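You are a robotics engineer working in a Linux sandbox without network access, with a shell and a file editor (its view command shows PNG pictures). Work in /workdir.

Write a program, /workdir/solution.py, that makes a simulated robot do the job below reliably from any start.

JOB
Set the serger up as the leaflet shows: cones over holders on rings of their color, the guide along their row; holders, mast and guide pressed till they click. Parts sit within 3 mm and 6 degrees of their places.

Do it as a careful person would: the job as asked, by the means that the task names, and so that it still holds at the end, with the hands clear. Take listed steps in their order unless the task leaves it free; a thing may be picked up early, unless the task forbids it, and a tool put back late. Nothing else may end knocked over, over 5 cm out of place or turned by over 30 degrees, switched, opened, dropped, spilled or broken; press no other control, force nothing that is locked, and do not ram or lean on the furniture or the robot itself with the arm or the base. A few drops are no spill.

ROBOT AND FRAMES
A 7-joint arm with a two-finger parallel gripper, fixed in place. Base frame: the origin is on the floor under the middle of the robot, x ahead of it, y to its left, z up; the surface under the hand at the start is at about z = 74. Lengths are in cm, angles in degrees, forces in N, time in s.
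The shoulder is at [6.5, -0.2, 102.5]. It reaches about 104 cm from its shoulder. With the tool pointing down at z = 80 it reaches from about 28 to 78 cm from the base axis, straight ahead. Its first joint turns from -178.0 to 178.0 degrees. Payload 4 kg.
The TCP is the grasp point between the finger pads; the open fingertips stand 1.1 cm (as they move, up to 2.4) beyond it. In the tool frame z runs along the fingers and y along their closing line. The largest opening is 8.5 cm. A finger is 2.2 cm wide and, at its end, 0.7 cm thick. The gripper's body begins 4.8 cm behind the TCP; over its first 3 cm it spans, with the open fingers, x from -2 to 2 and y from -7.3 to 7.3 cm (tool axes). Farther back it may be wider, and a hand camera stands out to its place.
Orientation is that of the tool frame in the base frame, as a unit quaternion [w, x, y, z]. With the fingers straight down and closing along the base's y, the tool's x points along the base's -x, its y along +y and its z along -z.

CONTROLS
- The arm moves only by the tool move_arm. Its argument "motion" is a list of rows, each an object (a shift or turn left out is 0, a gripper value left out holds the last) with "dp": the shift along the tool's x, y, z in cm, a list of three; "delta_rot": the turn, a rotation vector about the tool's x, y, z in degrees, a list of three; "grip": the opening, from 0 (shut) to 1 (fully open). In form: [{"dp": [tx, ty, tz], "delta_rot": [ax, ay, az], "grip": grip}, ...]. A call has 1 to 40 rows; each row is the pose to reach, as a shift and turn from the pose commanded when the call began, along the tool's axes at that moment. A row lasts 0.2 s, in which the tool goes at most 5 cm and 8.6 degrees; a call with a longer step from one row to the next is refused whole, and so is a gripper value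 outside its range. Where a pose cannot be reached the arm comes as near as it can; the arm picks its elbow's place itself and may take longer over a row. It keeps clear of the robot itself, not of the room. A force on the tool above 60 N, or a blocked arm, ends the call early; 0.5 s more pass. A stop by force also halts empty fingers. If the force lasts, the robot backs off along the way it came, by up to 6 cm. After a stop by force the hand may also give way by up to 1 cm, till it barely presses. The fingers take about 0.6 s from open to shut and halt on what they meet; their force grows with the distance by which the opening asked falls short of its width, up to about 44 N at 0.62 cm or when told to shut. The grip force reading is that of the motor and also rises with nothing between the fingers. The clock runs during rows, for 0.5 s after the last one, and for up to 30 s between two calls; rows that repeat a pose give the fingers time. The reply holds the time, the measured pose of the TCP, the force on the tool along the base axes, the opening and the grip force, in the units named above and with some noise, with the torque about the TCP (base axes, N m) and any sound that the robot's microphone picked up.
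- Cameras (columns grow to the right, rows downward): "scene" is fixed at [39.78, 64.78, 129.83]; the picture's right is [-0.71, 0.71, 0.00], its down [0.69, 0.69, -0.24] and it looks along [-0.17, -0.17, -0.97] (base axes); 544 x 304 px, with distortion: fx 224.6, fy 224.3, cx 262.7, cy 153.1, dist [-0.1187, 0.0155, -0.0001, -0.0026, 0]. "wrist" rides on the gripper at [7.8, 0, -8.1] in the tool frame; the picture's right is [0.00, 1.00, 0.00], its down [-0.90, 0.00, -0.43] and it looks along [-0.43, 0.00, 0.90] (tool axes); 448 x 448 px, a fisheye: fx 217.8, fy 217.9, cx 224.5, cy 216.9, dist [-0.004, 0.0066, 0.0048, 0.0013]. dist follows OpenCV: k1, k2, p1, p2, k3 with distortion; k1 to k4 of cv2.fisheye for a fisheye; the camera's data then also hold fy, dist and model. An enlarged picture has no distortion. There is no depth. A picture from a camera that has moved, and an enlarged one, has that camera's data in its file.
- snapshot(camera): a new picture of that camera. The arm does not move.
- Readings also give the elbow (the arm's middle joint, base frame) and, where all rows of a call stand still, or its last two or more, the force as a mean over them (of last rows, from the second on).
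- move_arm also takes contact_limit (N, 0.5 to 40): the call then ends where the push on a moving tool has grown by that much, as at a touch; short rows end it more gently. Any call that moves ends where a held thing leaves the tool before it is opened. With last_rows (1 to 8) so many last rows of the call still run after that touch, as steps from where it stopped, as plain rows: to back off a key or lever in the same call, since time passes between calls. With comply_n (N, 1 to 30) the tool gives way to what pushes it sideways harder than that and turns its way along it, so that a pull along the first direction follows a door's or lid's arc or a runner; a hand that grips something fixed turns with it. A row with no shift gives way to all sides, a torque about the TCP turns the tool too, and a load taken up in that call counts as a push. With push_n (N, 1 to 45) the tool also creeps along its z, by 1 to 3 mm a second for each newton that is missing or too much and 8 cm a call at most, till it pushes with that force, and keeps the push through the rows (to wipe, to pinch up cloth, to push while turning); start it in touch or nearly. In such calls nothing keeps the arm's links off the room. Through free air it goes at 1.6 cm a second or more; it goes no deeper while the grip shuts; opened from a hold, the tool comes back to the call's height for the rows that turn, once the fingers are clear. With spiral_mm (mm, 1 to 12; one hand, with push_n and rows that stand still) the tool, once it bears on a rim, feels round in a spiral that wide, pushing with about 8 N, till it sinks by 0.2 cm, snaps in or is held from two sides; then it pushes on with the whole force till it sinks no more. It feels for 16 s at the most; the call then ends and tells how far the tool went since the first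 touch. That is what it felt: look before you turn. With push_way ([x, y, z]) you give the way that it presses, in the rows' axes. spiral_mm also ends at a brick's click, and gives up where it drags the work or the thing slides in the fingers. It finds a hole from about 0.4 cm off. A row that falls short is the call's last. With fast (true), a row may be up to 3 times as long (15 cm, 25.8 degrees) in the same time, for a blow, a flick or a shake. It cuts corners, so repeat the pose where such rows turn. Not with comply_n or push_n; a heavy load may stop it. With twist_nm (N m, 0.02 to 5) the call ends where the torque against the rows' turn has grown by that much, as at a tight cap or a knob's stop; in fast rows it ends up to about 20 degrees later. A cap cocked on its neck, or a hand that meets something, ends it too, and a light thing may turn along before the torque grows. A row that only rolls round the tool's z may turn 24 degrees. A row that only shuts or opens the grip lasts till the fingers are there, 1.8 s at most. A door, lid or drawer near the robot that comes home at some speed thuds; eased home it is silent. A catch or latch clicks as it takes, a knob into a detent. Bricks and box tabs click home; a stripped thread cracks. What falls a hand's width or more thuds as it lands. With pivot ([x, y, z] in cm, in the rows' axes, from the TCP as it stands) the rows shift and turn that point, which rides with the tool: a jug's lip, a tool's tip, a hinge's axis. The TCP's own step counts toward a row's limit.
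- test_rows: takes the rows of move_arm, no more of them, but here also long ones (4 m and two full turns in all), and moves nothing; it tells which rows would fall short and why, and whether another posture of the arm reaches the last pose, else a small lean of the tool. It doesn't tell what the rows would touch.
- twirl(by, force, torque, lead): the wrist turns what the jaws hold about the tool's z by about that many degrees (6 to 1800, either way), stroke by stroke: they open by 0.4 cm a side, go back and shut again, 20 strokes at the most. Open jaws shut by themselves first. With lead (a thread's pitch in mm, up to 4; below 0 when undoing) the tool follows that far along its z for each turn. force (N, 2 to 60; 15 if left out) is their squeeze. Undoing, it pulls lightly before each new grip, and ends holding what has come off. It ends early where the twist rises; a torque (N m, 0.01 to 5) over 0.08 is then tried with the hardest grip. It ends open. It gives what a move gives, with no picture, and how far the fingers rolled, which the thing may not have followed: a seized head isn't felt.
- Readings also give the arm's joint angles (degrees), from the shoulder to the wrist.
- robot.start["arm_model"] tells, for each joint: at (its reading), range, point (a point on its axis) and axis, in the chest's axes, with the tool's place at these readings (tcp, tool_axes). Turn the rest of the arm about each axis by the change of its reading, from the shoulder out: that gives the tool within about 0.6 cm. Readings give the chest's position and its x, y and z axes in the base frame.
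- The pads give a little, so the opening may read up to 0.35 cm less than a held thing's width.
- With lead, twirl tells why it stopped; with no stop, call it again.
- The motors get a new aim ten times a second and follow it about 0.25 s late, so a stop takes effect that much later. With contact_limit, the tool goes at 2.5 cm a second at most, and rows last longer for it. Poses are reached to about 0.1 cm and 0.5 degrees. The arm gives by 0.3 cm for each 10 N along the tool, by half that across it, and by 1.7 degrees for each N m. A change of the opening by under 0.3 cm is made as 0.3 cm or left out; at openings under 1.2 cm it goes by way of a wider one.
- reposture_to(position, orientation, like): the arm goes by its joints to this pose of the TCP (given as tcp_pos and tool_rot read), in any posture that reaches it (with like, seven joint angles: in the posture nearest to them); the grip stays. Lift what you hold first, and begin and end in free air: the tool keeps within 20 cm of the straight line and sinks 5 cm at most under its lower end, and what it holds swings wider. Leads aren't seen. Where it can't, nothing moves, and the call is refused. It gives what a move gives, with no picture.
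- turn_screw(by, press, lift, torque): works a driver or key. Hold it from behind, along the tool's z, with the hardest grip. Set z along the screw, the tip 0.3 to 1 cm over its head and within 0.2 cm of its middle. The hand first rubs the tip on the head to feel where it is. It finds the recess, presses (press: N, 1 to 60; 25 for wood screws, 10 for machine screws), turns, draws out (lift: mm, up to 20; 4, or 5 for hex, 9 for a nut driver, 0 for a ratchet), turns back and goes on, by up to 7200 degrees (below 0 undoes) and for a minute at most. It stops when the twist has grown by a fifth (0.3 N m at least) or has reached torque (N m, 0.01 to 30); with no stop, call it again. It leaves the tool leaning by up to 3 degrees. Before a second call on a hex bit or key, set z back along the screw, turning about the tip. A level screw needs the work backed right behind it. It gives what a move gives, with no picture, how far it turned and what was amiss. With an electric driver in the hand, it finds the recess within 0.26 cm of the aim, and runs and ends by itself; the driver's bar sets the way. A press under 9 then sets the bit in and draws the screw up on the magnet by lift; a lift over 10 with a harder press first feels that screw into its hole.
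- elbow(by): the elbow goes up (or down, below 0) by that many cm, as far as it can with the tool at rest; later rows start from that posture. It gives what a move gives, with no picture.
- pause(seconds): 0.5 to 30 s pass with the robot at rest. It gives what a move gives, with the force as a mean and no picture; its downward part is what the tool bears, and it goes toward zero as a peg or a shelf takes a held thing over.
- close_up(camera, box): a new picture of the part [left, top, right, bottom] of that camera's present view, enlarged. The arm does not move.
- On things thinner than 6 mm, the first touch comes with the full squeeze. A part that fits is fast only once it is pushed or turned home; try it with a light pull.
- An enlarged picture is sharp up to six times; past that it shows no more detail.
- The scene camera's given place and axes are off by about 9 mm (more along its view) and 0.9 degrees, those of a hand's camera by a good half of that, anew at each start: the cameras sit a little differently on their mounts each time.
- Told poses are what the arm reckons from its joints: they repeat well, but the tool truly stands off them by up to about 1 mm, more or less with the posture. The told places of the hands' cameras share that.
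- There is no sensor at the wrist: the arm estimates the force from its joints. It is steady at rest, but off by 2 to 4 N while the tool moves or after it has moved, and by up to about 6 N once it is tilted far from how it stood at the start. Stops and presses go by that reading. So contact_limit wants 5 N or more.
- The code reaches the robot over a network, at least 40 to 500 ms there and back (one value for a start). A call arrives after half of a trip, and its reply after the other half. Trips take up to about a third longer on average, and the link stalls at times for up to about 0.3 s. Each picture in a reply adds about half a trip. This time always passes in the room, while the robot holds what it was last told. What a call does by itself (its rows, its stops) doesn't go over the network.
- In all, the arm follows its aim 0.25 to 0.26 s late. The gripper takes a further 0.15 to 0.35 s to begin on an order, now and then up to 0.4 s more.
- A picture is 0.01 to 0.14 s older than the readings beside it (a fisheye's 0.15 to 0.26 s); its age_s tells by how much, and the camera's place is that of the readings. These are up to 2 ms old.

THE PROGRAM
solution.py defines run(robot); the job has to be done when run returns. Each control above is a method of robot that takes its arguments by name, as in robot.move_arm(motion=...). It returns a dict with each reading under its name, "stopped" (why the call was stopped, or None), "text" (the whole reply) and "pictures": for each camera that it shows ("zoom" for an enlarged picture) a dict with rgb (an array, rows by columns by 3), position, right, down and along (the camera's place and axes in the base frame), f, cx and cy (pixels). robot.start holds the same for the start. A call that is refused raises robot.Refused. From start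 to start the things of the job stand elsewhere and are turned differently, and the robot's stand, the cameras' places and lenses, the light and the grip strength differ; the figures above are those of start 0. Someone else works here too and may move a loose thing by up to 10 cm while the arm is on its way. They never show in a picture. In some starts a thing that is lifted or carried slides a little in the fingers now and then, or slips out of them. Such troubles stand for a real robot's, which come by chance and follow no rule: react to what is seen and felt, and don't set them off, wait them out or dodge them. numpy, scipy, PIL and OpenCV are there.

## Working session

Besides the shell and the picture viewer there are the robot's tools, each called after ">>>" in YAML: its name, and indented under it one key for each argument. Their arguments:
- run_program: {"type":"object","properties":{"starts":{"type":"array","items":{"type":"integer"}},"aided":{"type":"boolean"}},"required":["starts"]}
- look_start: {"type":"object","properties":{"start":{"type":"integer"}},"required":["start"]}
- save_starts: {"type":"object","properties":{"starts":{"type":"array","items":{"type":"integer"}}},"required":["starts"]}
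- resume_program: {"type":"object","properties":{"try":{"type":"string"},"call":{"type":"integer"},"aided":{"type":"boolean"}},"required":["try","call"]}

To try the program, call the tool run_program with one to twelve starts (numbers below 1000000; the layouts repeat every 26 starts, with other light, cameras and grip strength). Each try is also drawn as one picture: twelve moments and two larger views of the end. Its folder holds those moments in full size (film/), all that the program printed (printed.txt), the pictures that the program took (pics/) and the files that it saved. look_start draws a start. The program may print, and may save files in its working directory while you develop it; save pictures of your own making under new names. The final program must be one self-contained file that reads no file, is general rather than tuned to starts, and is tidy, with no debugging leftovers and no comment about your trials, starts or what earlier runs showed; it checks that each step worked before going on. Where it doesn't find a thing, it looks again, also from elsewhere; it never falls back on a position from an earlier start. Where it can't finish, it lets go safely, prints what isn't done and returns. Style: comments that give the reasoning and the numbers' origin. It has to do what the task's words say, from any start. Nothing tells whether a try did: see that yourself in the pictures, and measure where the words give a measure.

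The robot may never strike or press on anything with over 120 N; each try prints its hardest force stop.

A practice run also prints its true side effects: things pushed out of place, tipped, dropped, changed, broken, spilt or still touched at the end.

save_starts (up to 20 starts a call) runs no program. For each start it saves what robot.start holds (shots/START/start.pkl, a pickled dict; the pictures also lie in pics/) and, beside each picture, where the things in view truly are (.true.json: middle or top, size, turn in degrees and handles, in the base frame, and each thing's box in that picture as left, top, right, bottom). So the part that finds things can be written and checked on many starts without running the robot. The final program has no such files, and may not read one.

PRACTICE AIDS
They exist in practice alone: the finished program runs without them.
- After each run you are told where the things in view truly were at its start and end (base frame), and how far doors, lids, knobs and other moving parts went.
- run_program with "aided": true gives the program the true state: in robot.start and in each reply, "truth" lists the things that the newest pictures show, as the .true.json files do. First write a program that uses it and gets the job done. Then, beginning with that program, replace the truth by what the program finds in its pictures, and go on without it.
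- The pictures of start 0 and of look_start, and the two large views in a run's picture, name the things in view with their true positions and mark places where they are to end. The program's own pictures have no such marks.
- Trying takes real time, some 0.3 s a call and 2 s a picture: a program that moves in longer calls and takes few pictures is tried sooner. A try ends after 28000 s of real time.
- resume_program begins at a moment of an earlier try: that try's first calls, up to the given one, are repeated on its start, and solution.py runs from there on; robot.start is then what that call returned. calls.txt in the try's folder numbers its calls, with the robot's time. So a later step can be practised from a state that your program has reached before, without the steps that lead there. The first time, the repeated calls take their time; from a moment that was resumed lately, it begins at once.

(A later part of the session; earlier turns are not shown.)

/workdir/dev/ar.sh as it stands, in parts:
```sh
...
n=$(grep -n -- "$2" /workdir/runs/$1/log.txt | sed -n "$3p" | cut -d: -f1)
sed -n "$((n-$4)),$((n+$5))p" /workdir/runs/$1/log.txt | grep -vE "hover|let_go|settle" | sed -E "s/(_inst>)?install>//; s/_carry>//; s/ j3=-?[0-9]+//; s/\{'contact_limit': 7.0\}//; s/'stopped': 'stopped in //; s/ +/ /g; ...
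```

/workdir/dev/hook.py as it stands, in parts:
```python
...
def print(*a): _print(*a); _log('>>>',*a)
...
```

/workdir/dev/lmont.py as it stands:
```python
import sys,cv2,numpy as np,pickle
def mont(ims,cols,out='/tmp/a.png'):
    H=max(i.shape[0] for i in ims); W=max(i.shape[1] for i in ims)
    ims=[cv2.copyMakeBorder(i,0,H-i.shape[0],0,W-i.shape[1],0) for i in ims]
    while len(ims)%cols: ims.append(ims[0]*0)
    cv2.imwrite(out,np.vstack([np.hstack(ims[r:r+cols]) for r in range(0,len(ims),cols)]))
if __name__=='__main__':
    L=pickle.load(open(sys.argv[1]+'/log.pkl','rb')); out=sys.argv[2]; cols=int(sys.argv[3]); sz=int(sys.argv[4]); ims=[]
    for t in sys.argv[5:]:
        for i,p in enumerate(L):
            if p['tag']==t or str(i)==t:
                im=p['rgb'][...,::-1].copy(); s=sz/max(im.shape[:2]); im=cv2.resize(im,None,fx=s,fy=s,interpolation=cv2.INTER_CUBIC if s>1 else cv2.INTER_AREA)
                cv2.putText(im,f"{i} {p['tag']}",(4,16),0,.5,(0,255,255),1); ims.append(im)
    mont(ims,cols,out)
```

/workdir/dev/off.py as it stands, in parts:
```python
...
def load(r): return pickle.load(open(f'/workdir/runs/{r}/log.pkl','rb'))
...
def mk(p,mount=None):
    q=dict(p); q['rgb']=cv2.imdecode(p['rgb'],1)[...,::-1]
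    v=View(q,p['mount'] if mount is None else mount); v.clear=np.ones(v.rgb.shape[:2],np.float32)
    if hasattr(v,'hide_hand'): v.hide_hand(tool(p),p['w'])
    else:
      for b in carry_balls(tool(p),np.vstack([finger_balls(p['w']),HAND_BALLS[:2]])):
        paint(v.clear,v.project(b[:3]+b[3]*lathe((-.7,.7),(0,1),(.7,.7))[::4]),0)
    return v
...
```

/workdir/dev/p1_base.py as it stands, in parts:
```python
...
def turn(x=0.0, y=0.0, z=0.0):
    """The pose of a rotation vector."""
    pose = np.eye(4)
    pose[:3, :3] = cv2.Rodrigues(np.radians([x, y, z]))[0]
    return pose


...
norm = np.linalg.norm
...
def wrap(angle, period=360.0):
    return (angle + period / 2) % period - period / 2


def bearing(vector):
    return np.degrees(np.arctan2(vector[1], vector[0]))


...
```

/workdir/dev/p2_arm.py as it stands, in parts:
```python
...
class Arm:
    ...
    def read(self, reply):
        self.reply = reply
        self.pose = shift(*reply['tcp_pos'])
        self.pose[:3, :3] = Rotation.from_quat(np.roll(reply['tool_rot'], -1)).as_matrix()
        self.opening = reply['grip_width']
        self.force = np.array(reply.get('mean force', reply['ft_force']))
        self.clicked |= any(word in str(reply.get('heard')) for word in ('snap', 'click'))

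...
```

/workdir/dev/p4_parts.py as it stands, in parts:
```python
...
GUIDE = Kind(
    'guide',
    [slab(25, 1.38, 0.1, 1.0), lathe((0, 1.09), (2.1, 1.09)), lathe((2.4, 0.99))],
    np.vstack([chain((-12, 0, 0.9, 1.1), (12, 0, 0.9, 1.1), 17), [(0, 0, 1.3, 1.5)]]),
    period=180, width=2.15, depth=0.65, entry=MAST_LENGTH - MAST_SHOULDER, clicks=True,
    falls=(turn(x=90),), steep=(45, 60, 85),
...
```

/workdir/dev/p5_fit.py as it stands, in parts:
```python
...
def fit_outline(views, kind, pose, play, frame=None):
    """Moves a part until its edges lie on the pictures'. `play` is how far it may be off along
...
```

```bash
cd /workdir && cat dev/off.py dev/sub.py dev/pm.py; sed -n 500,700p runs/028_start53/log.txt | grep -v "settle\|hover\| pic " | sed -E "s/install>//; s/ j3=-?[0-9]+//; s/ +/ /g; s/, /,/g; s/moved.*truth/truth/" | cut -c1-190 | grep -v "fit trim catcher 0.[0-4]" | head -90
```

```text
import sys,pickle,time
sys.path.insert(0,'/workdir/dev')
for f in ('p1_base','p2_arm','p3_view','p4_parts','p5_fit'): exec(open(f'/workdir/dev/{f}.py').read())
from lmont import mont
np.set_printoptions(precision=2,suppress=True,linewidth=200)
NAMES={'cone holder':HOLDER,'serger cone':CONE,'thread mast':MAST,'mast block':BLOCK,'thread guide':GUIDE,'trim catcher':CATCHER}
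def load(r): return pickle.load(open(f'/workdir/runs/{r}/log.pkl','rb'))
def tool(p):
    T=shift(*p['tcp']); T[:3,:3]=Rotation.from_quat(np.roll(p['rot'],-1)).as_matrix(); return T
def mk(p,mount=None):
    q=dict(p); q['rgb']=cv2.imdecode(p['rgb'],1)[...,::-1]
    v=View(q,p['mount'] if mount is None else mount); v.clear=np.ones(v.rgb.shape[:2],np.float32)
    if hasattr(v,'hide_hand'): v.hide_hand(tool(p),p['w'])
    else:
      for b in carry_balls(tool(p),np.vstack([finger_balls(p['w']),HAND_BALLS[:2]])):
        paint(v.clear,v.project(b[:3]+b[3]*lathe((-.7,.7),(0,1),(.7,.7))[::4]),0)
    return v
def tpose(t): return shift(*t['centre'][:2],t['foot_top_z'][0])@turn(z=t['yaw'])
def draw(v,items,txt='',size=448,gain=1.3):
    im=np.clip(v.rgb[...,::-1]*gain*(0.6+0.4*v.clear[...,None])+(1-v.clear[...,None])*(0,0,40),0,255).astype(np.uint8); s=size/max(im.shape[:2]); im=cv2.resize(im,None,fx=s,fy=s)
    for k,T,c in items:
        P,_=outline(v,k,T)
        for u in v.project(carry(T,P)): cv2.circle(im,tuple(np.round((u+.5)*s-.5).astype(int)),1,c,-1)
    cv2.putText(im,txt,(3,13),0,.45,(0,255,255),1); return im
def rv(T): return Rotation.from_matrix(T[:3,:3]).as_rotvec(degrees=True)
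S12=(0,1,2,3,4,6,8,9,10,11,12,13)
def white_of(L):
    i=[i for i,p in enumerate(L) if 'fish' in p['tag']][0]; S=L[i]['serger']; c=[]
    for p in L[i-4:i]:
        v=mk(p,L[i]['mount']); P=np.vstack([lathe((PLATE,1.9))+(x,0,0) for x in RING_X])
        c.append(np.median(lookup(v.rgb,v.project(carry(S,P))[None])[0],0))
    c=np.mean(c,0); return c/c.mean()
exec(open('/workdir/dev/p6_bench.py').read())
def bench_of(p):
    b=Bench(); b.serger=p['serger']
    for q,(a,c,T,s) in zip(b.parts,p['parts']): q.pose=T; q.seated=s
    return b
def sub(f,a,b):
    f='/workdir/dev/'+f; s=open(f).read(); assert s.count(a)==1,(s.count(a),a); open(f,'w').write(s.replace(a,b))
import sys,cv2,numpy as np,pickle
sys.path.insert(0,'/workdir/dev')
from lmont import mont
L=pickle.load(open(sys.argv[1]+'/log.pkl','rb')); cols=int(sys.argv[2]); sz=int(sys.argv[3]); ims=[]
for t in sys.argv[4:]:
    for i,p in enumerate(L):
        if (t in p['tag']) or str(i)==t or ('-' in t and t[0].isdigit() and int(t.split('-')[0])<=i<=int(t.split('-')[1])):
            im=cv2.imdecode(p['rgb'],1); s=sz/max(im.shape[:2]); im=cv2.resize(im,None,fx=s,fy=s,interpolation=cv2.INTER_CUBIC if s>1 else cv2.INTER_AREA)
            for u,ok in p.get('fits',[]):
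                for q,o in zip(u,ok): cv2.circle(im,tuple(np.round(np.clip((q+.5)*s-.5,-99,9999)).astype(int)),1,(0,255,0) if o else (0,0,255),-1)
            cv2.putText(im,f"{i} {p['tag'][-int(sz/9):]}",(4,14),0,.45,(0,255,255),1); ims.append(im)
mont(ims,cols,'/tmp/a.png')
 fit trim catcher 0.92 at [ -3.2 -52.18 0. ] tilt 0.0 truth off [-0.03 0.02 0. ] tilt 0
 #342 612s pick>feel p[52.01,-48.94,83.07] a[-143.3,35.9,0.1] F[1.0,-1.2,0.8] w1.84 f0 {'contact_limit': 7.0} 
 fit trim catcher 0.89 at [ -3.14 -52.2 0. ] tilt 0.0 truth off [0.03 0. 0. ] tilt 0
 #345 615s pick>feel p[52.03,-48.93,79.1] a[-142.7,35.9,0.1] F[-0.7,-1.6,-0.5] w1.84 f0 {'contact_limit': 7.0} 
 #346 616s pick>grip p[52.04,-48.96,79.25] a[-143.0,35.9,0.4] F[-0.4,-1.7,1.2] w0.32 f34 
 #347 618s pick>go p[52.11,-48.91,85.13] a[-142.7,36.3,0.3] F[-0.4,-0.6,-1.7] w0.28 f34 
 fit trim catcher 0.86 at [ -3.1 -52.2 5.82] tilt 0.7 truth off [ 0.11 -0.01 -0.08] tilt 2
 fit trim catcher 0.88 at [ -3.04 -52.2 5.77] tilt 0.9 truth off [ 0.11 -0.03 -0.12] tilt 2
 fit trim catcher 0.88 at [ -3.05 -52.15 5.8 ] tilt 1.4 truth off [ 0.11 -0. -0.1 ] tilt 2
 #349 621s seat>carry_over p[50.02,-46.8,90.99] a[-135.9,36.0,0.5] F[0.1,-3.1,0.4] w0.0 f28 {'stopped': 'stopped in row 5: the held thing left the tool','heard': 'thud'}
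>>> trim catcher: it slipped out of the fingers
 #350 623s free_the_hand>let_go>grip p[50.03,-46.79,91.01] a[-135.9,36.0,0.5] F[-0.1,-3.2,0.2] w1.28 f0 
 #351 625s free_the_hand>let_go>go p[50.01,-46.82,100.05] a[-135.9,36.0,0.5] F[-2.1,-2.4,0.9] w1.28 f0 
 fit trim catcher 0.55 at [-10.1 -44.92 -0.47] tilt 2.6 truth off [-0.05 0.1 -0.47] tilt 88
 fit trim catcher 0.56 at [-10.1 -44.95 -0.52] tilt 2.3 truth off [-0.05 0.1 -0.51] tilt 88
 fit trim catcher 0.78 at [ -7.53 -45.45 2.45] tilt 87.4 truth off [-0.04 0.1 0.07] tilt 88
 fit trim catcher 0.55 at [-10.1 -44.91 -0.48] tilt 2.6 truth off [-0.05 0.11 -0.48] tilt 88
 fit trim catcher 0.78 at [ -7.53 -45.45 2.46] tilt 87.5 truth off [-0.04 0.1 0.07] tilt 88
 fit trim catcher 0.57 at [-10.11 -44.97 -0.53] tilt 2.2 truth off [-0.06 0.09 -0.53] tilt 88
 fit trim catcher 0.78 at [ -7.53 -45.45 2.44] tilt 87.4 truth off [-0.03 0.1 0.05] tilt 88
 fit trim catcher 0.56 at [-10.11 -44.92 -0.49] tilt 2.6 truth off [-0.06 0.1 -0.49] tilt 88
 fit trim catcher 0.70 at [-12.49 -44.4 2.37] tilt 90.4 truth off [-0.07 0.21 -0.15] tilt 88
 fit trim catcher 0.56 at [-10.11 -44.96 -0.48] tilt 2.6 truth off [-0.06 0.07 -0.48] tilt 88
 fit trim catcher 0.78 at [ -7.53 -45.45 2.45] tilt 87.5 truth off [-0.03 0.1 0.06] tilt 88
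 fit trim catcher 0.57 at [-10.1 -44.99 -0.52] tilt 2.1 truth off [-0.05 0.08 -0.52] tilt 88
 fit trim catcher 0.69 at [-12.5 -44.43 2.37] tilt 90.6 truth off [-0.08 0.2 -0.16] tilt 88
 fit trim catcher 0.55 at [-10.1 -44.92 -0.47] tilt 2.6 truth off [-0.05 0.1 -0.47] tilt 88
 fit trim catcher 0.56 at [-10.1 -44.95 -0.52] tilt 2.3 truth off [-0.05 0.1 -0.51] tilt 88
 fit trim catcher 0.70 at [-12.49 -44.44 2.34] tilt 90.6 truth off [-0.08 0.19 -0.18] tilt 88
 fit trim catcher 0.55 at [-10.1 -44.91 -0.48] tilt 2.6 truth off [-0.05 0.11 -0.48] tilt 88
 fit trim catcher 0.69 at [-12.49 -44.35 2.41] tilt 90.5 truth off [-0.07 0.26 -0.11] tilt 88
 fit trim catcher 0.57 at [-10.11 -44.97 -0.53] tilt 2.2 truth off [-0.06 0.09 -0.53] tilt 88
 fit trim catcher 0.71 at [-12.49 -44.43 2.35] tilt 90.6 truth off [-0.08 0.19 -0.18] tilt 88
 fit trim catcher 0.56 at [-10.11 -44.92 -0.49] tilt 2.6 truth off [-0.06 0.1 -0.49] tilt 88
 fit trim catcher 0.77 at [ -7.53 -45.45 2.46] tilt 87.4 truth off [-0.04 0.1 0.07] tilt 88
 fit trim catcher 0.56 at [-10.11 -44.96 -0.48] tilt 2.6 truth off [-0.06 0.07 -0.48] tilt 88
 fit trim catcher 0.71 at [-12.49 -44.43 2.35] tilt 90.6 truth off [-0.08 0.2 -0.18] tilt 88
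 fit trim catcher 0.57 at [-10.1 -44.99 -0.52] tilt 2.1 truth off [-0.05 0.08 -0.52] tilt 88
 fit trim catcher 0.77 at [ -7.53 -45.45 2.45] tilt 87.4 truth off [-0.03 0.1 0.07] tilt 88
 fit trim catcher 0.78 at [ -7.53 -45.45 2.46] tilt 87.4 truth off [-0.03 0.1 0.07] tilt 88
 #366 685s pick>grip p[35.07,-45.9,111.04] a[-57.5,15.0,-0.3] F[0.1,-1.8,0.6] w1.8 f0 
 #367 690s pick p[31.74,-37.82,92.29] a[-166.5,-39.3,0.2] F[-0.4,-1.6,-0.2] w1.8 f0 
 #368 692s pick p[30.81,-36.16,88.16] a[169.9,-51.4,-0.2] F[0.2,-1.8,2.3] w1.8 f0 
 fit trim catcher 0.70 at [ -7.53 -45.57 2.36] tilt 87.4 truth off [-0.04 -0.03 -0.03] tilt 88
 #371 697s pick>feel p[37.11,-37.4,83.23] a[169.4,-51.4,-0.2] F[0.0,-1.4,0.9] w1.8 f0 {'contact_limit': 7.0} 
 fit trim catcher 0.66 at [ -7.53 -45.56 2.36] tilt 87.4 truth off [-0.04 -0.03 -0.03] tilt 88
 #374 703s pick>feel p[44.67,-38.91,76.9] a[169.9,-51.7,0.5] F[-0.6,-2.0,1.7] w1.8 f0 {'contact_limit': 7.0} 
 #377 707s pick>grip p[44.61,-38.84,76.93] a[169.8,-51.7,0.3] F[-0.4,-1.6,2.7] w0.28 f34 
 #378 709s pick>go p[44.63,-38.81,82.9] a[170.2,-51.6,0.4] F[-0.5,-0.9,-0.2] w0.28 f35 
 fit trim catcher 0.64 at [ -7.22 -45.44 8.42] tilt 87.2 truth off [ 0.06 -0.03 0.04] tilt 88
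 fit trim catcher 0.67 at [ -7.1 -45.64 8.32] tilt 87.3 truth off [ 0.19 -0.15 -0.06] tilt 88
 fit trim catcher 0.68 at [ -7.15 -45.57 8.29] tilt 86.9 truth off [ 0.14 -0.11 -0.07] tilt 88
 #380 714s set_down>carry_over p[46.62,-42.24,83.85] a[-102.4,27.1,3.2] F[0.1,-1.4,1.4] w0.28 f34 
 #381 716s set_down>carry_over p[46.77,-42.62,83.9] a[-92.4,35.7,3.1] F[0.1,-1.4,1.5] w0.28 f35 
 fit trim catcher 0.83 at [ -4.65 -43.98 4.68] tilt 0.0 truth off [ 0. 0.12 -0.11] tilt 0
 fit trim catcher 0.84 at [ -4.65 -43.95 4.69] tilt 0.4 truth off [-0. 0.13 -0.11] tilt 0
 fit trim catcher 0.83 at [ -4.7 -43.96 4.72] tilt 0.7 truth off [-0.02 0.13 -0.07] tilt 0
 #383 718s set_down>go p[46.78,-42.69,80.68] a[-92.4,35.7,3.1] F[-0.4,-2.4,1.0] w0.28 f34 
 #384 720s set_down>lower>feel p[46.85,-42.7,80.66] a[-92.4,35.7,3.1] F[-0.6,-1.8,0.8] w0.28 f34 {'contact_limit': 7.0} {'stopped': 'stopped in row 3: TOUCH'}
 #385 721s set_down>let_go>grip p[46.76,-42.74,80.68] a[-92.4,35.7,3.1] F[-0.3,-1.9,0.4] w1.59 f0 
 #386 723s set_down>let_go>go p[46.78,-42.73,89.64] a[-92.4,35.7,3.1] F[0.2,-2.3,2.9] w1.59 f0 
 fit trim catcher 0.91 at [ -4.68 -44.01 0. ] tilt 0.0 truth off [-0.02 0.09 0. ] tilt 0
 #391 736s pick>grip p[44.41,-36.17,111.07] a[-43.1,15.2,0.3] F[-1.4,-1.4,3.2] w1.88 f0 
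 #392 739s pick p[51.18,-45.34,87.95] a[-0.5,35.6,-0.1] F[0.4,-1.6,2.1] w1.88 f0 
 fit trim catcher 0.86 at [ -4.68 -44.03 0. ] tilt 0.0 truth off [-0.03 0.07 0. ] tilt 0
 #395 743s pick>feel p[51.3,-45.34,82.99] a[-0.5,36.1,0.2] F[0.5,-0.8,2.0] w1.88 f0 {'contact_limit': 7.0} 
 fit trim catcher 0.87 at [ -4.71 -44.04 0. ] tilt 0.0 truth off [-0.06 0.06 0. ] tilt 0
 #398 746s pick>feel p[51.23,-45.37,79.14] a[-0.4,36.1,0.1] F[-0.5,-0.7,0.7] w1.88 f0 {'contact_limit': 7.0} 
 #399 748s pick>grip p[51.26,-45.44,79.22] a[-0.7,36.2,0.4] F[0.2,-1.0,3.8] w0.32 f34 
 #400 749s pick>go p[51.26,-45.36,85.07] a[-0.5,36.1,0.2] F[-0.9,-0.6,0.6] w0.28 f34 
 fit trim catcher 0.76 at [ -4.69 -43.92 5.86] tilt 0.2 truth off [-0.13 0.19 -0.03] tilt 2
 fit trim catcher 0.78 at [ -4.77 -43.94 5.9 ] tilt 1.5 truth off [-0.15 0.18 0. ] tilt 2
 fit trim catcher 0.79 at [ -4.83 -43.97 5.95] tilt 2.4 truth off [-0.17 0.16 0.05] tilt 2
 #402 751s seat>carry_over p[51.34,-45.31,91.02] a[-0.5,36.1,0.2] F[-0.6,-0.8,0.6] w0.0 f32 {'stopped': 'stopped in row 4: the held thing left the tool'}
>>> trim catcher: it slipped out of the fingers
 #403 753s free_the_hand>let_go>grip p[51.33,-45.31,91.01] a[-0.5,36.1,0.2] F[-0.2,-1.1,1.9] w1.28 f0 
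 #404 755s free_the_hand>let_go>go p[51.4,-45.33,100.06] a[-0.5,36.1,0.2] F[-0.5,0.3,2.1] w1.28 f0 
 fit trim catcher 0.91 at [ -4.17 -43.75 0. ] tilt 0.0 truth off [-0.01 0.15 0. ] tilt 0
 #409 766s pick>grip p[44.45,-35.87,110.91] a[-43.4,15.1,0.1] F[0.0,-1.6,2.4] w1.88 f0 
 #410 770s pick p[47.36,-43.06,88.04] a[-88.0,-20.0,-0.3] F[0.9,-1.2,1.5] w1.88 f0 
 fit trim catcher 0.87 at [ -4.06 -43.78 0. ] tilt 0.0 truth off [0.09 0.12 0. ] tilt 0
 #413 774s pick>feel p[47.53,-43.07,82.98] a[-87.8,-20.0,0.2] F[1.5,-0.3,1.6] w1.88 f0 {'contact_limit': 7.0} 
 fit trim catcher 0.84 at [ -4.04 -43.76 0. ] tilt 0.0 truth off [0.12 0.14 0. ] tilt 0
 #416 777s pick>feel p[47.47,-43.03,79.17] a[-88.3,-20.1,0.2] F[0.2,-1.1,0.0] w1.88 f0 {'contact_limit': 7.0} 
 #417 779s pick>grip p[47.55,-43.05,79.35] a[-88.0,-20.1,0.6] F[1.0,0.6,1.3] w0.32 f35 
 #418 780s pick>go p[47.52,-43.02,85.17] a[-88.4,-20.0,-0.1] F[1.9,-1.7,0.0] w0.28 f35 
 fit trim catcher 0.70 at [ -4.04 -43.7 5.75] tilt 1.3 truth off [ 0.17 0.21 -0.04] tilt 2
 fit trim catcher 0.71 at [ -4.05 -43.66 5.74] tilt 1.5 truth off [ 0.17 0.24 -0.05] tilt 2
 fit trim catcher 0.71 at [ -4.04 -43.66 5.75] tilt 1.5 truth off [ 0.18 0.24 -0.05] tilt 2
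 #420 783s seat>carry_over p[47.24,-40.78,90.98] a[-88.4,-19.9,-0.1] F[-0.1,0.1,0.4] w0.0 f32 {'stopped': 'stopped in row 4: the held thing left the tool'}
```

```bash
cd /workdir && for d in runs/01[0-9]_* runs/02[0-3]_* runs/028_*; do [ -f $d/log.txt ] || continue; if grep -q "drop" $d/log.txt; then continue; fi; n=$(grep -c "left the tool" $d/log.txt); if [ $n -gt 0 ]; then echo "$d"; grep -A1 "left the tool" $d/log.txt | grep -v "^--" | paste - - | sed -E "s/install>//; s/ +/ /g; s/, /,/g; s/a\[.*F\[[^]]*\]//; s/j3=-?[0-9]+//; s/\{'stopped': 'stopped in//; s/: the held thing left the tool'//; s/: it slipped out of the fingers//" | cut -c1-130; fi; done
```

```text
runs/021_start16
 #191 322s put p[57.12,33.1,97.16]  w2.16 f2   row 7,'heard': 'thud'}	>>> cone
runs/021_start17
 #276 452s put p[11.28,49.38,97.2]  w3.36 f2   row 6,'heard': 'thud'}	>>> cone
runs/022_start20
 #199 408s seat>_carry>carry_over p[44.19,39.87,97.63]  w5.52 f0  
runs/023_start23
 #148 258s pick>go p[59.06,14.28,85.15]  w0.0 f40   row 5}	>>> holder
 #203 344s seat>carry_over p[61.2,0.43,93.39]  w0.12 f3   row 8}	>>> blue cone
runs/023_start24
 #241 368s seat>carry_over p[68.05,12.23,97.56]  w0.16 f3   row 4}	>>> red cone
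runs/023_start25
 #195 345s seat>carry_over p[51.67,18.66,97.56]  w0.0 f20   row 7,'heard': 'thud'}	>>> blue cone
runs/023_start47
 #55 100s pick>go p[27.5,-20.33,85.18]  w0.0 f33   row 5}	>>> holder
runs/028_start53
 #349 621s seat>carry_over p[50.02,-46.8,90.99]  w0.0 f28   row 5,'heard': 'thud'}	>>> trim catcher
 #402 751s seat>carry_over p[51.34,-45.31,91.02]  w0.0 f32   row 4}	>>> trim catcher
 #420 783s seat>carry_over p[47.24,-40.78,90.98]  w0.0 f32   row 4}	>>> trim catcher
runs/028_start54
 #260 470s seat>carry_over p[88.83,5.5,100.86]  w0.0 f30   row 5,'heard': 'thud'}	>>> yellow cone
runs/028_start55
 #187 360s pick>go p[0.23,69.5,88.83]  w3.92 f0   row 5}	>>> blue cone
runs/028_start56
 #56 131s seat>carry_over p[48.09,22.84,87.35]  w0.0 f29   row 6}	>>> holder
```

```bash
cd /workdir && for d in runs/028_*; do echo -n "$d "; awk '/pick>grip/{g=$0} /measure_hold>look/{m=1;next} /fit trim catcher/&&m{ if(g!=""){match(g,/a\[[^]]*\]/); a=substr(g,RSTART,RLENGTH); match(g,/w[0-9.]+ f[0-9]+/); printf "\n   %s %s:",a,substr(g,RSTART,RLENGTH); g=""}; match($0,/moved \[[^]]*\]/); printf " %s t%s",substr($0,RSTART+6,RLENGTH-6),$NF} {m=0}' $d/log.txt | sed -E 's/ +/ /g' | tr -d '\n' | cut -c1-420; echo; done; grep -n "pic .*measure_hold" runs/028_start53/log.txt | tail -9
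```

```text
runs/028_start52  a[-70.3, -19.9, 0.8] w0.29 f37: [0.05 0.21 0.05] t2 [-0.08 -0.01 0.01] t1 [0.01 0.03 0. ] t1

runs/028_start53  a[-143.0, 35.9, 0.4] w0.32 f34: [-0.02 -0.03 0.06] t2 a[169.8, -51.7, 0.3] w0.28 f34: [-0.23 0.11 0.13] t88 [-0.03 -0.03 -0.01] t0 a[-0.7, 36.2, 0.4] w0.32 f34: [ 0.04 -0.06 0.01] t2 a[-88.0, -20.1, 0.6] w0.32 f35: [-0.04 -0.09 0.02] t2 a[99.1, -20.2, 0.4] w0.32 f35: [-0.11 -0.02 0.07] t2 [-0.05 -0.02 -0. ] t1 [0.03 0.06 0. ] t1

runs/028_start54  a[-61.9, -9.9, 0.7] w0.32 f37: [0. 0.08 0.09] t2 [ 0.03 0. -0. ] t1 [-0.01 0.05 0. ] t0

runs/028_start55  a[-179.8, -20.1, 0.5] w0.33 f34: [-0.04 0.27 0.12] t2 [-0.04 -0.05 -0. ] t0 [ 0.04 0.17 -0.1 ] t0

runs/028_start56  a[40.3, -19.8, 0.4] w0.32 f36: [-0.02 0.02 0.09] t3 [-0.07 -0.04 -0.01] t0 [ 0.02 0.02 -0.04] t1

runs/028_start57  a[-54.6, -19.7, 0.6] w0.32 f40: [ 0.03 -0.17 0.04] t2 [-0.02 -0.04 -0.08] t1 [0.05 0.12 0.02] t1

runs/028_start58  a[-57.4, -20.0, 0.2] w0.32 f39: [0.01 0.21 0.09] t3 [ 0. 0. -0.] t1 [ 0.02 0.03 -0.07] t1

runs/028_start59  a[-38.7, -20.3, 0.4] w0.33 f42: [-0.1 0.04 0.11] t3 [-0.05 -0.07 -0.01] t0 [ 0.05 0.09 -0. ] t0

runs/028_start60  a[129.3, -20.3, -0.6] w0.33 f39: [ 0.08 -0.03 -0.01] t2 [-0.02 -0.02 0.05] t1 [ 0.16 -0.1 0.14] t2

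runs/028_start61  a[23.1, -20.0, -0.6] w0.32 f35: [-0.04 -0.09 0.07] t2 [ 0.03 -0.06 0.04] t1 [-0.02 -0.03 -0.04] t0

runs/028_start62  a[-33.1, 36.3, -0.2] w0.3 f42: [0.07 0.1 0. ] t3 [-0.01 0.04 0. ] t2 [-0.01 0. 0. ] t2

runs/028_start63  a[-50.4, -19.8, 0.5] w0.32 f36: [-0.07 0.2 0.04] t2 [-0. -0.05 0. ] t1 [-0.03 0.07 0.02] t1

483:  #328 pic 133 install>seat>enter>measure_hold>look
510:  #348 pic 140 install>pick>measure_hold>look
588:  #379 pic 152 install>pick>measure_hold>look
594:  #382 pic 153 install>set_down>carry_over>measure_hold>look
619:  #401 pic 160 install>pick>measure_hold>look
644:  #419 pic 167 install>pick>measure_hold>look
674:  #442 pic 174 install>pick>measure_hold>look
680:  #445 pic 175 install>seat>carry_over>measure_hold>look
692:  #453 pic 177 install>seat>enter>measure_hold>look
```

```bash
cd /workdir/dev && cat > t11.py <<'E'
exec(open('/workdir/dev/off.py').read())
import glob,os
from multiprocessing import Pool
def job(r):
    L=load(r); out=[]
    for i,p in enumerate(L):
        a=p.get('args')
        if a and a[0][0]=='guide' and 'measure_hold' in p['tag'] and 'measure_hold' in L[i+1]['tag'] and L[i+1]['tag']==p['tag'] and L[i+1]['n']==p['n']+1:
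            views=[mk(p),mk(L[i+1])]; _,pose,play,frame,F,sh,_=a[1]
            t=[t for t in p['truth'] if t['name']=='thread guide'][0]
            row=[]
            for sp in (6,15,25):
                e=[]
                for d in (0,4,-8,15,-22):
                    G,s=fit_outline(views,GUIDE,F@turn(z=d),(0.25,0.25,0.1,0,0,sp),frame)
                    e.append((wrap(bearing(G[:,0])-t['yaw'],180),norm((G-F)[:2,3])))
                e=np.array(e); row.append(f"{np.round(e[:,0]).astype(int)} {e[:,1].max():.2f}")
            out.append(r[-7:]+' '+p['tag'][8:24]+' '+' | '.join(row))
    return out
if __name__=='__main__':
    with Pool(4) as P:
        for o in P.map(job,[os.path.basename(d) for d in sorted(glob.glob('/workdir/runs/028_*'))][::2]): print('\n'.join(o))
E
OMP_NUM_THREADS=1 python t11.py
```

```text
start52 pick>measure_hol [  0   1   0  16 -21] 0.00 | [0 0 0 0 0] 0.01 | [0 0 0 0 0] 0.01
start52 seat>carry_over> [  0   0   0  14 -22] 0.00 | [  0   0   0   0 -20] 0.01 | [0 0 0 0 0] 0.01
start52 seat>enter>measu [  0   0  -7  15 -22] 0.00 | [  0   0   0  11 -12] 0.00 | [  0   0   0   0 -12] 0.00
start54 pick>measure_hol [  0   2  -3  15 -22] 0.06 | [  0   1  -3  14 -22] 0.06 | [  0   1  -3  15 -22] 0.06
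start54 seat>carry_over> [ -1   1  -8  15 -22] 0.02 | [ -1   1  -8  15 -22] 0.02 | [ -1   1  -8  15 -22] 0.02
start54 seat>enter>measu [  0   1  -8  14 -22] 0.02 | [  0   1  -8  14 -22] 0.03 | [  0   1  -3  14 -22] 0.06
start56 pick>measure_hol [  0   0   0  15 -22] 0.00 | [  0   0   0   0 -21] 0.00 | [0 0 0 0 0] 0.00
start56 seat>carry_over> [ -1   0  -1  14 -22] 0.00 | [ -1   0  -1   0 -17] 0.00 | [-1 -1 -1  0 -1] 0.01
start56 seat>enter>measu [ -1  -1  -8  12 -23] 0.00 | [ -1  -1  -1  11 -16] 0.00 | [ -1  -1  -1  -1 -16] 0.00
start58 pick>measure_hol [ -1  -1  -1  14 -23] 0.00 | [ -1  -1  -1  -1 -23] 0.00 | [-1 -1 -1 -1 -1] 0.01
start58 seat>carry_over> [  0   0   0  15 -22] 0.00 | [  0   0   0   0 -21] 0.00 | [0 0 0 0 0] 0.01
start58 seat>enter>measu [ -1  -1  -1  15 -22] 0.00 | [ -1  -1  -1  -1 -21] 0.01 | [ -1  -1  -1  -1 -20] 0.00
start60 pick>measure_hol [ -1  -1  -1  14 -21] 0.00 | [-1 -1 -1 -1 -1] 0.01 | [-1 -1 -1 -1 -1] 0.01
start60 seat>carry_over> [  0   0   0  15 -22] 0.00 | [  0   0   0   0 -17] 0.00 | [0 0 0 0 0] 0.01
start60 seat>enter>measu [  0   0  -6  13 -22] 0.00 | [  0   0  -1  -1 -18] 0.00 | [ -1   0  -1  -1 -18] 0.00
start60 pick>measure_hol [  0   0   0  15 -22] 0.01 | [  0   0   0   0 -20] 0.01 | [ 0  0  0  0 -1] 0.01
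start60 seat>carry_over> [  0   0   0  14 -23] 0.01 | [  0   0   0   0 -23] 0.01 | [0 0 0 0 0] 0.01
start60 seat>enter>measu [  0   0  -8  15 -22] 0.00 | [  0   0   0   0 -22] 0.01 | [  0   0   0   0 -22] 0.01
start62 pick>measure_hol [ -1  -1  -1  14 -23] 0.00 | [ -1  -1  -1  -1 -23] 0.00 | [-1 -1 -1 -1 -1] 0.00
start62 seat>carry_over> [  0   0   0  15 -22] 0.00 | [  0   0   0   0 -22] 0.00 | [  0   0   0   0 -19] 0.00
start62 seat>enter>measu [ -1  -1  -1  11 -23] 0.00 | [ -1  -1  -1  -1 -21] 0.00 | [ -1  -1  -1  -1 -21] 0.00
```

```bash
cd /workdir && sed -n 76,700p runs/028_start56/log.txt | grep -v "settle\| pic " | sed -E "s/install>//; s/ j3=-?[0-9]+//; s/ +/ /g; s/, /,/g; s/moved.*truth/truth/; s/F\[[^]]*\]//" | cut -c1-130 | awk '/^ fit/{ if($3+0>b||b==""){b=$3+0; l=$0}; n++; next} {if(n){print l, "(" n ")"}; n=0;b=""; print}' | head -90
```

```text
 fit holder 0.80 at [-13.17 8.24 6.04] tilt 0.8 truth off [-0.26 0.05 -0.05] tilt 0 (2)
 #56 131s seat>carry_over p[48.09,22.84,87.35] a[54.0,0.1,0.4]  w0.0 f29 {'stopped': 'stopped in row 6: the held thing left the to
>>> holder: it slipped out of the fingers
 #57 133s free_the_hand>let_go>grip p[48.07,22.85,87.32] a[54.1,0.1,0.2]  w1.3 f0 
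 #58 134s free_the_hand>let_go>go p[48.13,22.86,96.37] a[54.1,0.2,0.2]  w1.3 f0 
 #59 138s search>scan>hover p[42.77,20.86,111.02] a[29.5,14.8,0.1]  w1.3 f0 
 #60 140s search>scan>hover>grip p[42.76,20.86,110.99] a[29.5,14.8,0.1]  w8.5 f0 
 fit holder 0.42 at [-2.72 14.89 0. ] tilt 0.0 truth off [0.06 0.76 0.1 ] tilt 99 (1)
 #63 143s search>scan>hover p[39.22,18.09,110.99] a[28.8,14.8,0.1]  w8.5 f0 
 fit holder 0.42 at [-2.49 14.87 0. ] tilt 0.0 truth off [0.29 0.73 0.1 ] tilt 99 (2)
 #67 147s search>scan>hover p[42.68,20.84,111.0] a[29.4,15.1,-0.3]  w8.5 f0 
 fit holder 0.40 at [-2.73 14.88 0. ] tilt 0.0 truth off [0.05 0.75 0.1 ] tilt 99 (1)
 #70 153s search>scan>find_fallen>survey>hover p[52.29,25.9,111.05] a[29.2,14.9,0.2]  w8.5 f0 
 #72 160s search>scan>find_fallen>survey>hover p[36.21,33.77,110.98] a[48.1,15.3,-0.2]  w8.5 f0 
 #74 167s search>scan>find_fallen>survey>hover p[34.23,15.56,111.0] a[29.1,14.7,-0.0]  w8.5 f0 
 fit holder 0.58 at [0.15 9.38 0.03] tilt 1.1 truth off [-0.13 0.06 0.04] tilt 0 (27)
 #76 183s pick>grip p[34.23,15.57,110.99] a[29.1,14.7,-0.0]  w3.92 f0 
 #77 187s pick p[51.17,26.34,87.06] a[105.1,-19.9,0.0]  w3.92 f0 
 fit holder 0.75 at [0.03 9.47 0. ] tilt 0.0 truth off [-0.23 0.12 0. ] tilt 0 (1)
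 #80 191s pick>feel p[51.12,26.15,81.99] a[105.1,-19.9,0.1]  w3.92 f0 {'contact_limit': 7.0} 
 fit holder 0.71 at [0.01 9.38 0. ] tilt 0.0 truth off [-0.25 0.04 0. ] tilt 0 (1)
 #83 194s pick>feel p[51.16,26.12,79.37] a[104.9,-20.3,-0.2]  w3.92 f0 {'contact_limit': 7.0} 
 #85 196s pick>grip p[51.14,26.09,79.45] a[104.9,-20.2,-0.3]  w2.38 f41 
 #86 198s pick>go p[51.1,26.07,85.5] a[104.9,-20.2,-0.3]  w2.38 f40 
 fit holder 0.73 at [-0.09 9.32 6. ] tilt 0.9 truth off [-0.24 -0.06 -0.09] tilt 0 (3)
 #88 203s seat>carry_over p[55.57,16.34,91.05] a[29.4,-20.3,-0.2]  w2.38 f41 
 fit ring 0.84 at [3.87 0.07 3.2 ] tilt 0.0 moved [0.07 0.07 0. ] [ 0. 0. -0.]  (4)
 #91 206s seat>enter>go p[55.6,16.31,88.22] a[29.4,-20.3,-0.2]  w2.38 f41 
 #93 209s seat>enter>feel p[55.59,16.28,87.73] a[29.4,-20.3,-0.2]  w2.38 f40 {'contact_limit': 7.0} {'stopped': 'stopped in row 7:
 #94 219s seat>enter>push p[55.47,16.35,84.45] a[29.0,-19.9,-0.1]  w2.3 f42 {'push_n': 8,'spiral_mm': 5} {'stopped': 'stopped in r
 fit holder 0.72 at [3.8 0.06 5.01] tilt 1.6 truth off [-0.17 0.17 -0.08] tilt 1 (3)
 #96 221s seat>lower>feel p[55.49,16.32,84.37] a[28.9,-19.8,-0.1]  w2.3 f41 {'contact_limit': 7.0} {'stopped': 'stopped in row 3: 
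 #97 223s seat>press>push p[55.58,16.44,84.22] a[29.1,-19.7,0.1]  w2.23 f40 {'push_n': 18} 
 #98 225s seat>press>push p[55.59,16.43,83.0] a[29.1,-19.8,0.1]  w2.23 f41 {'push_n': 30} 
 #99 228s seat>press>push p[55.67,16.44,82.0] a[29.0,-19.9,0.0]  w2.2 f41 {'push_n': 40} {'heard': 'snap'}
 #100 230s seat>press>push p[55.66,16.44,82.0] a[29.0,-19.7,-0.0]  w2.2 f41 {'push_n': 2} 
 #101 232s seat>let_go>grip p[55.66,16.44,82.0] a[29.0,-19.7,-0.0]  w3.53 f0 
 #102 234s seat>let_go>go p[55.52,16.31,90.9] a[29.0,-19.8,-0.1]  w3.53 f0 
 fit holder 0.71 at [3.82 0.05 3.16] tilt 0.3 truth off [-0.11 0.18 -0.03] tilt 0 (1)
 miss holder [ 0. -0.06 -0.04] 0.3
 #104 238s search>scan>hover p[45.75,31.3,110.94] a[38.2,14.8,-0.1]  w3.53 f0 
 #105 240s search>scan>hover>grip p[45.75,31.3,110.95] a[38.2,14.8,-0.1]  w8.53 f0 
 fit holder 0.39 at [-2.97 14.2 0. ] tilt 0.0 truth off [-0.19 0.07 0.1 ] tilt 99 (2)
 #109 243s search>scan>hover p[45.76,31.14,111.06] a[38.2,14.8,-0.1]  w8.53 f0 
 fit holder 0.40 at [-2.77 15.06 0. ] tilt 0.0 truth off [0.01 0.93 0.1 ] tilt 99 (1)
 #112 249s search>scan>find_fallen>survey>hover p[51.98,25.91,110.88] a[29.1,14.9,0.5]  w8.53 f0 
 #114 256s search>scan>find_fallen>survey>hover p[36.09,33.7,110.96] a[48.3,15.4,-0.2]  w8.53 f0 
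 #116 263s search>scan>find_fallen>survey>hover p[33.96,15.56,111.02] a[29.5,14.6,-0.2]  w8.53 f0 
 fit holder 0.44 at [ 1.95 20.32 1.84] tilt 3.6 truth off [-0.45 -0.71 1.84] tilt 0 (27)
 #118 274s search>scan>find_fallen>survey>hover p[52.28,25.75,111.08] a[29.0,15.1,0.1]  w8.53 f0 
 #120 281s search>scan>find_fallen>survey>hover p[36.2,33.72,110.99] a[48.1,15.1,-0.2]  w8.53 f0 
 #122 288s search>scan>find_fallen>survey>hover p[34.16,15.59,110.96] a[29.1,15.1,0.0]  w8.53 f0 
 fit holder 0.43 at [-1.49 14.8 -0.41] tilt 3.6 truth off [ 1.24 0.55 -0.31] tilt 99 (27)
 #124 298s search>scan>hover p[37.0,20.67,110.96] a[33.4,14.8,0.0]  w8.53 f0 
 fit holder 0.43 at [-2.47 14.84 0. ] tilt 0.0 truth off [0.31 0.7 0.1 ] tilt 99 (2)
 #128 303s search>scan>hover p[58.97,34.71,111.08] a[33.3,14.9,0.2]  w8.53 f0 
 fit holder 0.32 at [-2.84 13.73 0. ] tilt 0.0 truth off [-0.07 -0.4 0.1 ] tilt 99 (1)
 #131 308s search>scan>hover p[29.93,35.92,110.95] a[56.3,15.1,-0.3]  w8.53 f0 
 fit holder 0.37 at [-2.04 14.48 0. ] tilt 0.0 truth off [0.73 0.34 0.1 ] tilt 99 (1)
 #134 312s search>scan>hover p[45.26,50.41,110.95] a[52.4,14.9,-0.2]  w8.53 f0 
 fit holder 0.38 at [-2.38 14.04 0. ] tilt 0.0 truth off [ 0.39 -0.09 0.1 ] tilt 99 (1)
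 #137 317s search>scan>hover p[61.47,13.69,110.85] a[13.5,14.8,0.2]  w8.53 f0 
 fit holder 0.50 at [-2.52 15.15 0. ] tilt 0.0 truth off [0.26 1.01 0.1 ] tilt 99 (1)
 #140 321s search>scan>hover p[32.03,7.34,110.94] a[15.8,5.1,-0.0]  w8.53 f0 
 fit holder 0.55 at [-2.37 14.99 0. ] tilt 0.0 truth off [0.41 0.86 0.1 ] tilt 99 (1)
 #143 327s search>scan>hover p[43.97,56.37,110.98] a[56.0,25.5,-0.3]  w8.53 f0 
 #144 329s search>scan>hover p[41.85,62.94,111.08] a[60.3,28.2,0.2]  w8.53 f0 
 fit holder 0.12 at [-12.55 70.95 0. ] tilt 0.0 truth off [-14.52 50.08 0. ] tilt 0 (1)
 #147 334s search>scan>hover p[66.84,5.09,110.99] a[5.1,18.3,0.3]  w8.53 f0 
 #148 337s search>scan>hover p[61.3,-13.54,111.03] a[-14.0,14.9,-0.3]  w8.53 f0 
 fit holder 0.27 at [16.4 -9.48 0. ] tilt 0.0 truth off [12.43 -9.43 -3.2 ] tilt 0 (2)
 #152 342s search>scan>hover p[34.19,-16.15,110.93] a[-29.6,4.9,0.2]  w8.53 f0 
 #154 345s search>scan>hover p[42.17,-19.26,111.0] a[-28.3,15.2,-0.1]  w8.53 f0 
 fit holder 0.31 at [-23.85 -24.76 0. ] tilt 0.0 truth off [-27.92 -24.46 -3.2 ] tilt 0 (1)
 #157 349s search>scan>hover p[44.03,-40.61,111.05] a[-46.8,15.0,-0.2]  w8.53 f0 
 #159 354s search>scan>hover p[44.28,13.32,111.05] a[19.0,14.9,-0.1]  w8.53 f0 
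 #160 356s search>scan>hover p[37.08,20.64,111.01] a[33.6,15.1,-0.1]  w8.53 f0 
 fit holder 0.42 at [-2.45 14.85 0. ] tilt 0.0 truth off [0.32 0.72 0.1 ] tilt 99 (2)
 #164 364s search>scan>find_fallen>survey>hover p[52.41,26.02,110.93] a[29.5,14.9,0.2]  w8.53 f0 
 #166 370s search>scan>find_fallen>survey>hover p[36.45,33.95,110.98] a[48.1,15.3,-0.4]  w8.53 f0 
 #168 377s search>scan>find_fallen>survey>hover p[34.39,15.68,110.99] a[28.9,14.6,0.0]  w8.53 f0 
 fit holder 0.59 at [ 2.27 20.99 0.09] tilt 0.4 truth off [-0.02 0.02 0.09] tilt 0 (27)
 #170 391s pick>grip p[34.39,15.69,110.99] a[28.9,14.6,0.0]  w3.96 f0 
 #171 395s pick p[53.6,37.61,87.07] a[89.8,-9.8,0.1]  w3.96 f0 
 fit holder 0.78 at [ 2.13 21.06 0. ] tilt 0.0 truth off [-0.16 0.1 0. ] tilt 0 (1)
 #174 399s pick>feel p[53.45,37.52,82.01] a[90.0,-10.0,-0.1]  w3.96 f0 {'contact_limit': 7.0} 
 fit holder 0.75 at [ 2.09 21.03 0. ] tilt 0.0 truth off [-0.2 0.07 0. ] tilt 0 (1)
 #177 402s pick>feel p[53.43,37.49,79.37] a[90.0,-10.0,-0.1]  w3.96 f0 {'contact_limit': 7.0} 
 #178 403s pick>grip p[53.42,37.46,79.36] a[90.0,-10.0,-0.1]  w2.41 f41 
 #179 405s pick>go p[53.48,37.43,85.39] a[90.0,-10.0,-0.2]  w2.38 f41 
```

```bash
cd /workdir && awk '/^  #/{n=substr($1,2)+0} n>=195&&n<=350' runs/028_start56/log.txt | grep -v "settle\| pic " | sed -E "s/install>//; s/ j3=-?[0-9]+//; s/ +/ /g; s/, /,/g; s/moved.*truth/truth/; s/F\[[^]]*\]//" | cut -c1-130 | awk '/^ fit/{ if($3+0>b||b==""){b=$3+0; l=$0}; n++; next} {if(n){print l, "(" n ")"}; n=0;b=""; print}' | grep -v "hover\|press\|let_go" | head -50; grep " pic .*survey" runs/028_start56/log.txt | head -3; python dev/pm.py runs/028_start56 4 400 $(grep " pic .*survey" runs/028_start56/log.txt | head -3 | awk '{print $3}') $(grep " pic .*survey" runs/028_start56/log.txt |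 head -1 | awk '{print $3-1}')
```

```text
 fit holder 0.76 at [-3.81 0.01 3.19] tilt 0.1 truth off [-0.12 0.19 -0. ] tilt 1 (1)
 miss holder [-0.01 -0.03 -0.01] 0.1
 fit holder 0.39 at [-3.48 14.69 0. ] tilt 0.0 truth off [-0.7 0.56 0.1 ] tilt 99 (2)
 fit holder 0.40 at [-3.48 14.79 0. ] tilt 0.0 truth off [-0.7 0.66 0.1 ] tilt 99 (1)
 fit holder 0.52 at [-1.77 15.78 2.49] tilt 103.6 truth off [-0.1 0.04 0.12] tilt 99 (27)
 fit holder 0.11 at [-12.65 26.32 2.47] tilt 113.0 truth off [-9.77 14.09 -0.21] tilt 99 (3)
 fit holder 0.37 at [-3.84 14.84 0. ] tilt 0.0 truth off [-1.07 0.71 0.1 ] tilt 99 (1)
 fit holder 0.47 at [-2.47 15.18 0. ] tilt 0.0 truth off [0.31 1.05 0.1 ] tilt 99 (1)
 fit holder 0.44 at [-2.4 14.86 0. ] tilt 0.0 truth off [0.38 0.73 0.1 ] tilt 99 (2)
 fit holder 0.39 at [-2.32 13.53 0. ] tilt 0.0 truth off [ 0.45 -0.6 0.1 ] tilt 99 (1)
 fit holder 0.39 at [-2.01 14.49 0. ] tilt 0.0 truth off [0.77 0.35 0.1 ] tilt 99 (1)
 fit holder 0.55 at [-2.32 14.97 0. ] tilt 0.0 truth off [0.46 0.83 0.1 ] tilt 99 (1)
 fit holder 0.25 at [16.39 -9.47 0. ] tilt 0.0 truth off [12.41 -9.42 -3.2 ] tilt 0 (2)
 fit holder 0.14 at [-11.7 70.95 0. ] tilt 0.0 truth off [-8.57 56.87 0.1 ] tilt 99 (1)
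 fit holder 0.28 at [-23.82 -24.74 0. ] tilt 0.0 truth off [-20.28 -24.44 -3.2 ] tilt 1 (1)
 fit holder 0.39 at [-3.21 14.87 0. ] tilt 0.0 truth off [-0.44 0.74 0.1 ] tilt 99 (1)
 fit holder 0.53 at [-1.77 15.78 2.55] tilt 103.9 truth off [-0.09 0.04 0.17] tilt 99 (27)
 fit holder 0.47 at [-2.47 15.05 0. ] tilt 0.0 truth off [0.31 0.92 0.1 ] tilt 99 (1)
 fit holder 0.52 at [-1.77 15.82 2.47] tilt 103.3 truth off [-0.11 0.08 0.11] tilt 99 (27)
 fit holder 0.16 at [ 17.94 -12.62 2.92] tilt 114.9 truth off [ 15.05 -14.03 -3.13] tilt 0 (11)
 fit holder 0.44 at [-2.48 14.85 0. ] tilt 0.0 truth off [0.3 0.71 0.1 ] tilt 99 (2)
 fit holder 0.55 at [-1.78 15.78 2.51] tilt 103.6 truth off [-0.12 0.05 0.14] tilt 99 (27)
 #287 638s pick>grip p[34.42,15.64,111.01] a[28.9,15.1,0.0]  w3.96 f0 
 #288 643s pick p[66.43,30.07,86.94] a[30.0,-0.1,-0.3]  w3.96 f0 
 fit holder 0.76 at [15.15 14.15 0. ] tilt 0.0 truth off [-0.08 0.21 0. ] tilt 0 (1)
 #291 646s pick>feel p[66.38,30.25,82.01] a[30.0,-0.2,0.2]  w3.96 f0 {'contact_limit': 7.0} 
 fit holder 0.77 at [15.1 14.14 0. ] tilt 0.0 truth off [-0.12 0.2 0. ] tilt 0 (1)
 #294 649s pick>feel p[66.41,30.14,79.15] a[30.0,-0.2,0.2]  w3.96 f0 {'contact_limit': 7.0} 
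 #299 655s pick>grip p[66.31,30.24,79.18] a[30.0,0.2,0.4]  w2.41 f41 
 #300 657s pick>go p[66.34,30.24,85.14] a[30.0,-0.1,0.3]  w2.41 f41 
 fit holder 0.81 at [15.06 14.32 5.95] tilt 0.5 truth off [-0.18 0.18 -0.04] tilt 0 (3)
 #302 661s seat>carry_over p[39.75,16.11,90.78] a[29.7,0.4,0.2]  w2.41 f41 
 fit ring 0.85 at [-11.43 -0.03 3.2 ] tilt 0.0 moved [-0.03 -0.03 0. ] [0. 0. 0.]  (4)
 #305 664s seat>enter>go p[39.72,16.06,87.9] a[29.7,0.3,0.3]  w2.41 f41 
 #310 671s seat>enter>feel p[39.76,16.01,86.41] a[29.7,0.4,0.4]  w2.41 f41 {'contact_limit': 7.0} 
 fit holder 0.83 at [-11.43 -0.06 7.27] tilt 0.7 truth off [-0.17 0.16 0.08] tilt 0 (3)
 #312 674s seat>lower>feel p[39.71,16.03,84.71] a[29.7,0.3,0.4]  w2.41 f41 {'contact_limit': 7.0} {'stopped': 'stopped in row 8: T
 fit holder 0.74 at [-11.46 -0.05 3.28] tilt 0.4 truth off [-0.19 0.17 0.09] tilt 0 (1)
 miss holder [-0.03 -0.02 0.08] 0.4
 #323 695s pick>grip p[40.8,24.97,111.08] a[35.2,15.2,-0.1]  w3.96 f0 
 #324 698s pick p[46.25,22.87,87.68] a[52.9,23.4,11.5]  w3.96 f0 
 fit holder 0.49 at [-1.83 15.76 2.42] tilt 103.7 truth off [-0.17 0.02 0.05] tilt 99 (1)
 #327 702s pick>feel p[46.62,25.29,82.86] a[52.9,23.4,11.5]  w3.96 f0 {'contact_limit': 7.0} 
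 fit holder 0.58 at [-1.97 15.77 2.42] tilt 103.7 truth off [-0.27 0.01 0.05] tilt 99 (1)
 #330 706s pick>feel p[47.11,27.99,77.02] a[54.1,23.5,12.1]  w3.96 f0 {'contact_limit': 7.0} 
 #335 712s pick>grip p[47.04,27.89,77.06] a[54.1,23.5,12.1]  w2.38 f41 
 #336 714s pick>go p[47.02,27.9,83.02] a[54.1,23.4,12.1]  w2.38 f41 
 fit holder 0.54 at [-2.01 15.86 8.59] tilt 102.3 truth off [-0.2 -0.01 0.26] tilt 99 (3)
 #338 719s set_down>carry_over p[46.64,30.52,87.52] a[156.9,-30.3,2.3]  w2.38 f41 
 #339 722s set_down>carry_over p[46.61,30.95,88.42] a[-179.6,-42.2,0.6]  w2.38 f41 
  #71 pic 39 install>search>scan>find_fallen>survey>look
  #73 pic 40 install>search>scan>find_fallen>survey>look
  #75 pic 41 install>search>scan>find_fallen>survey>look
```

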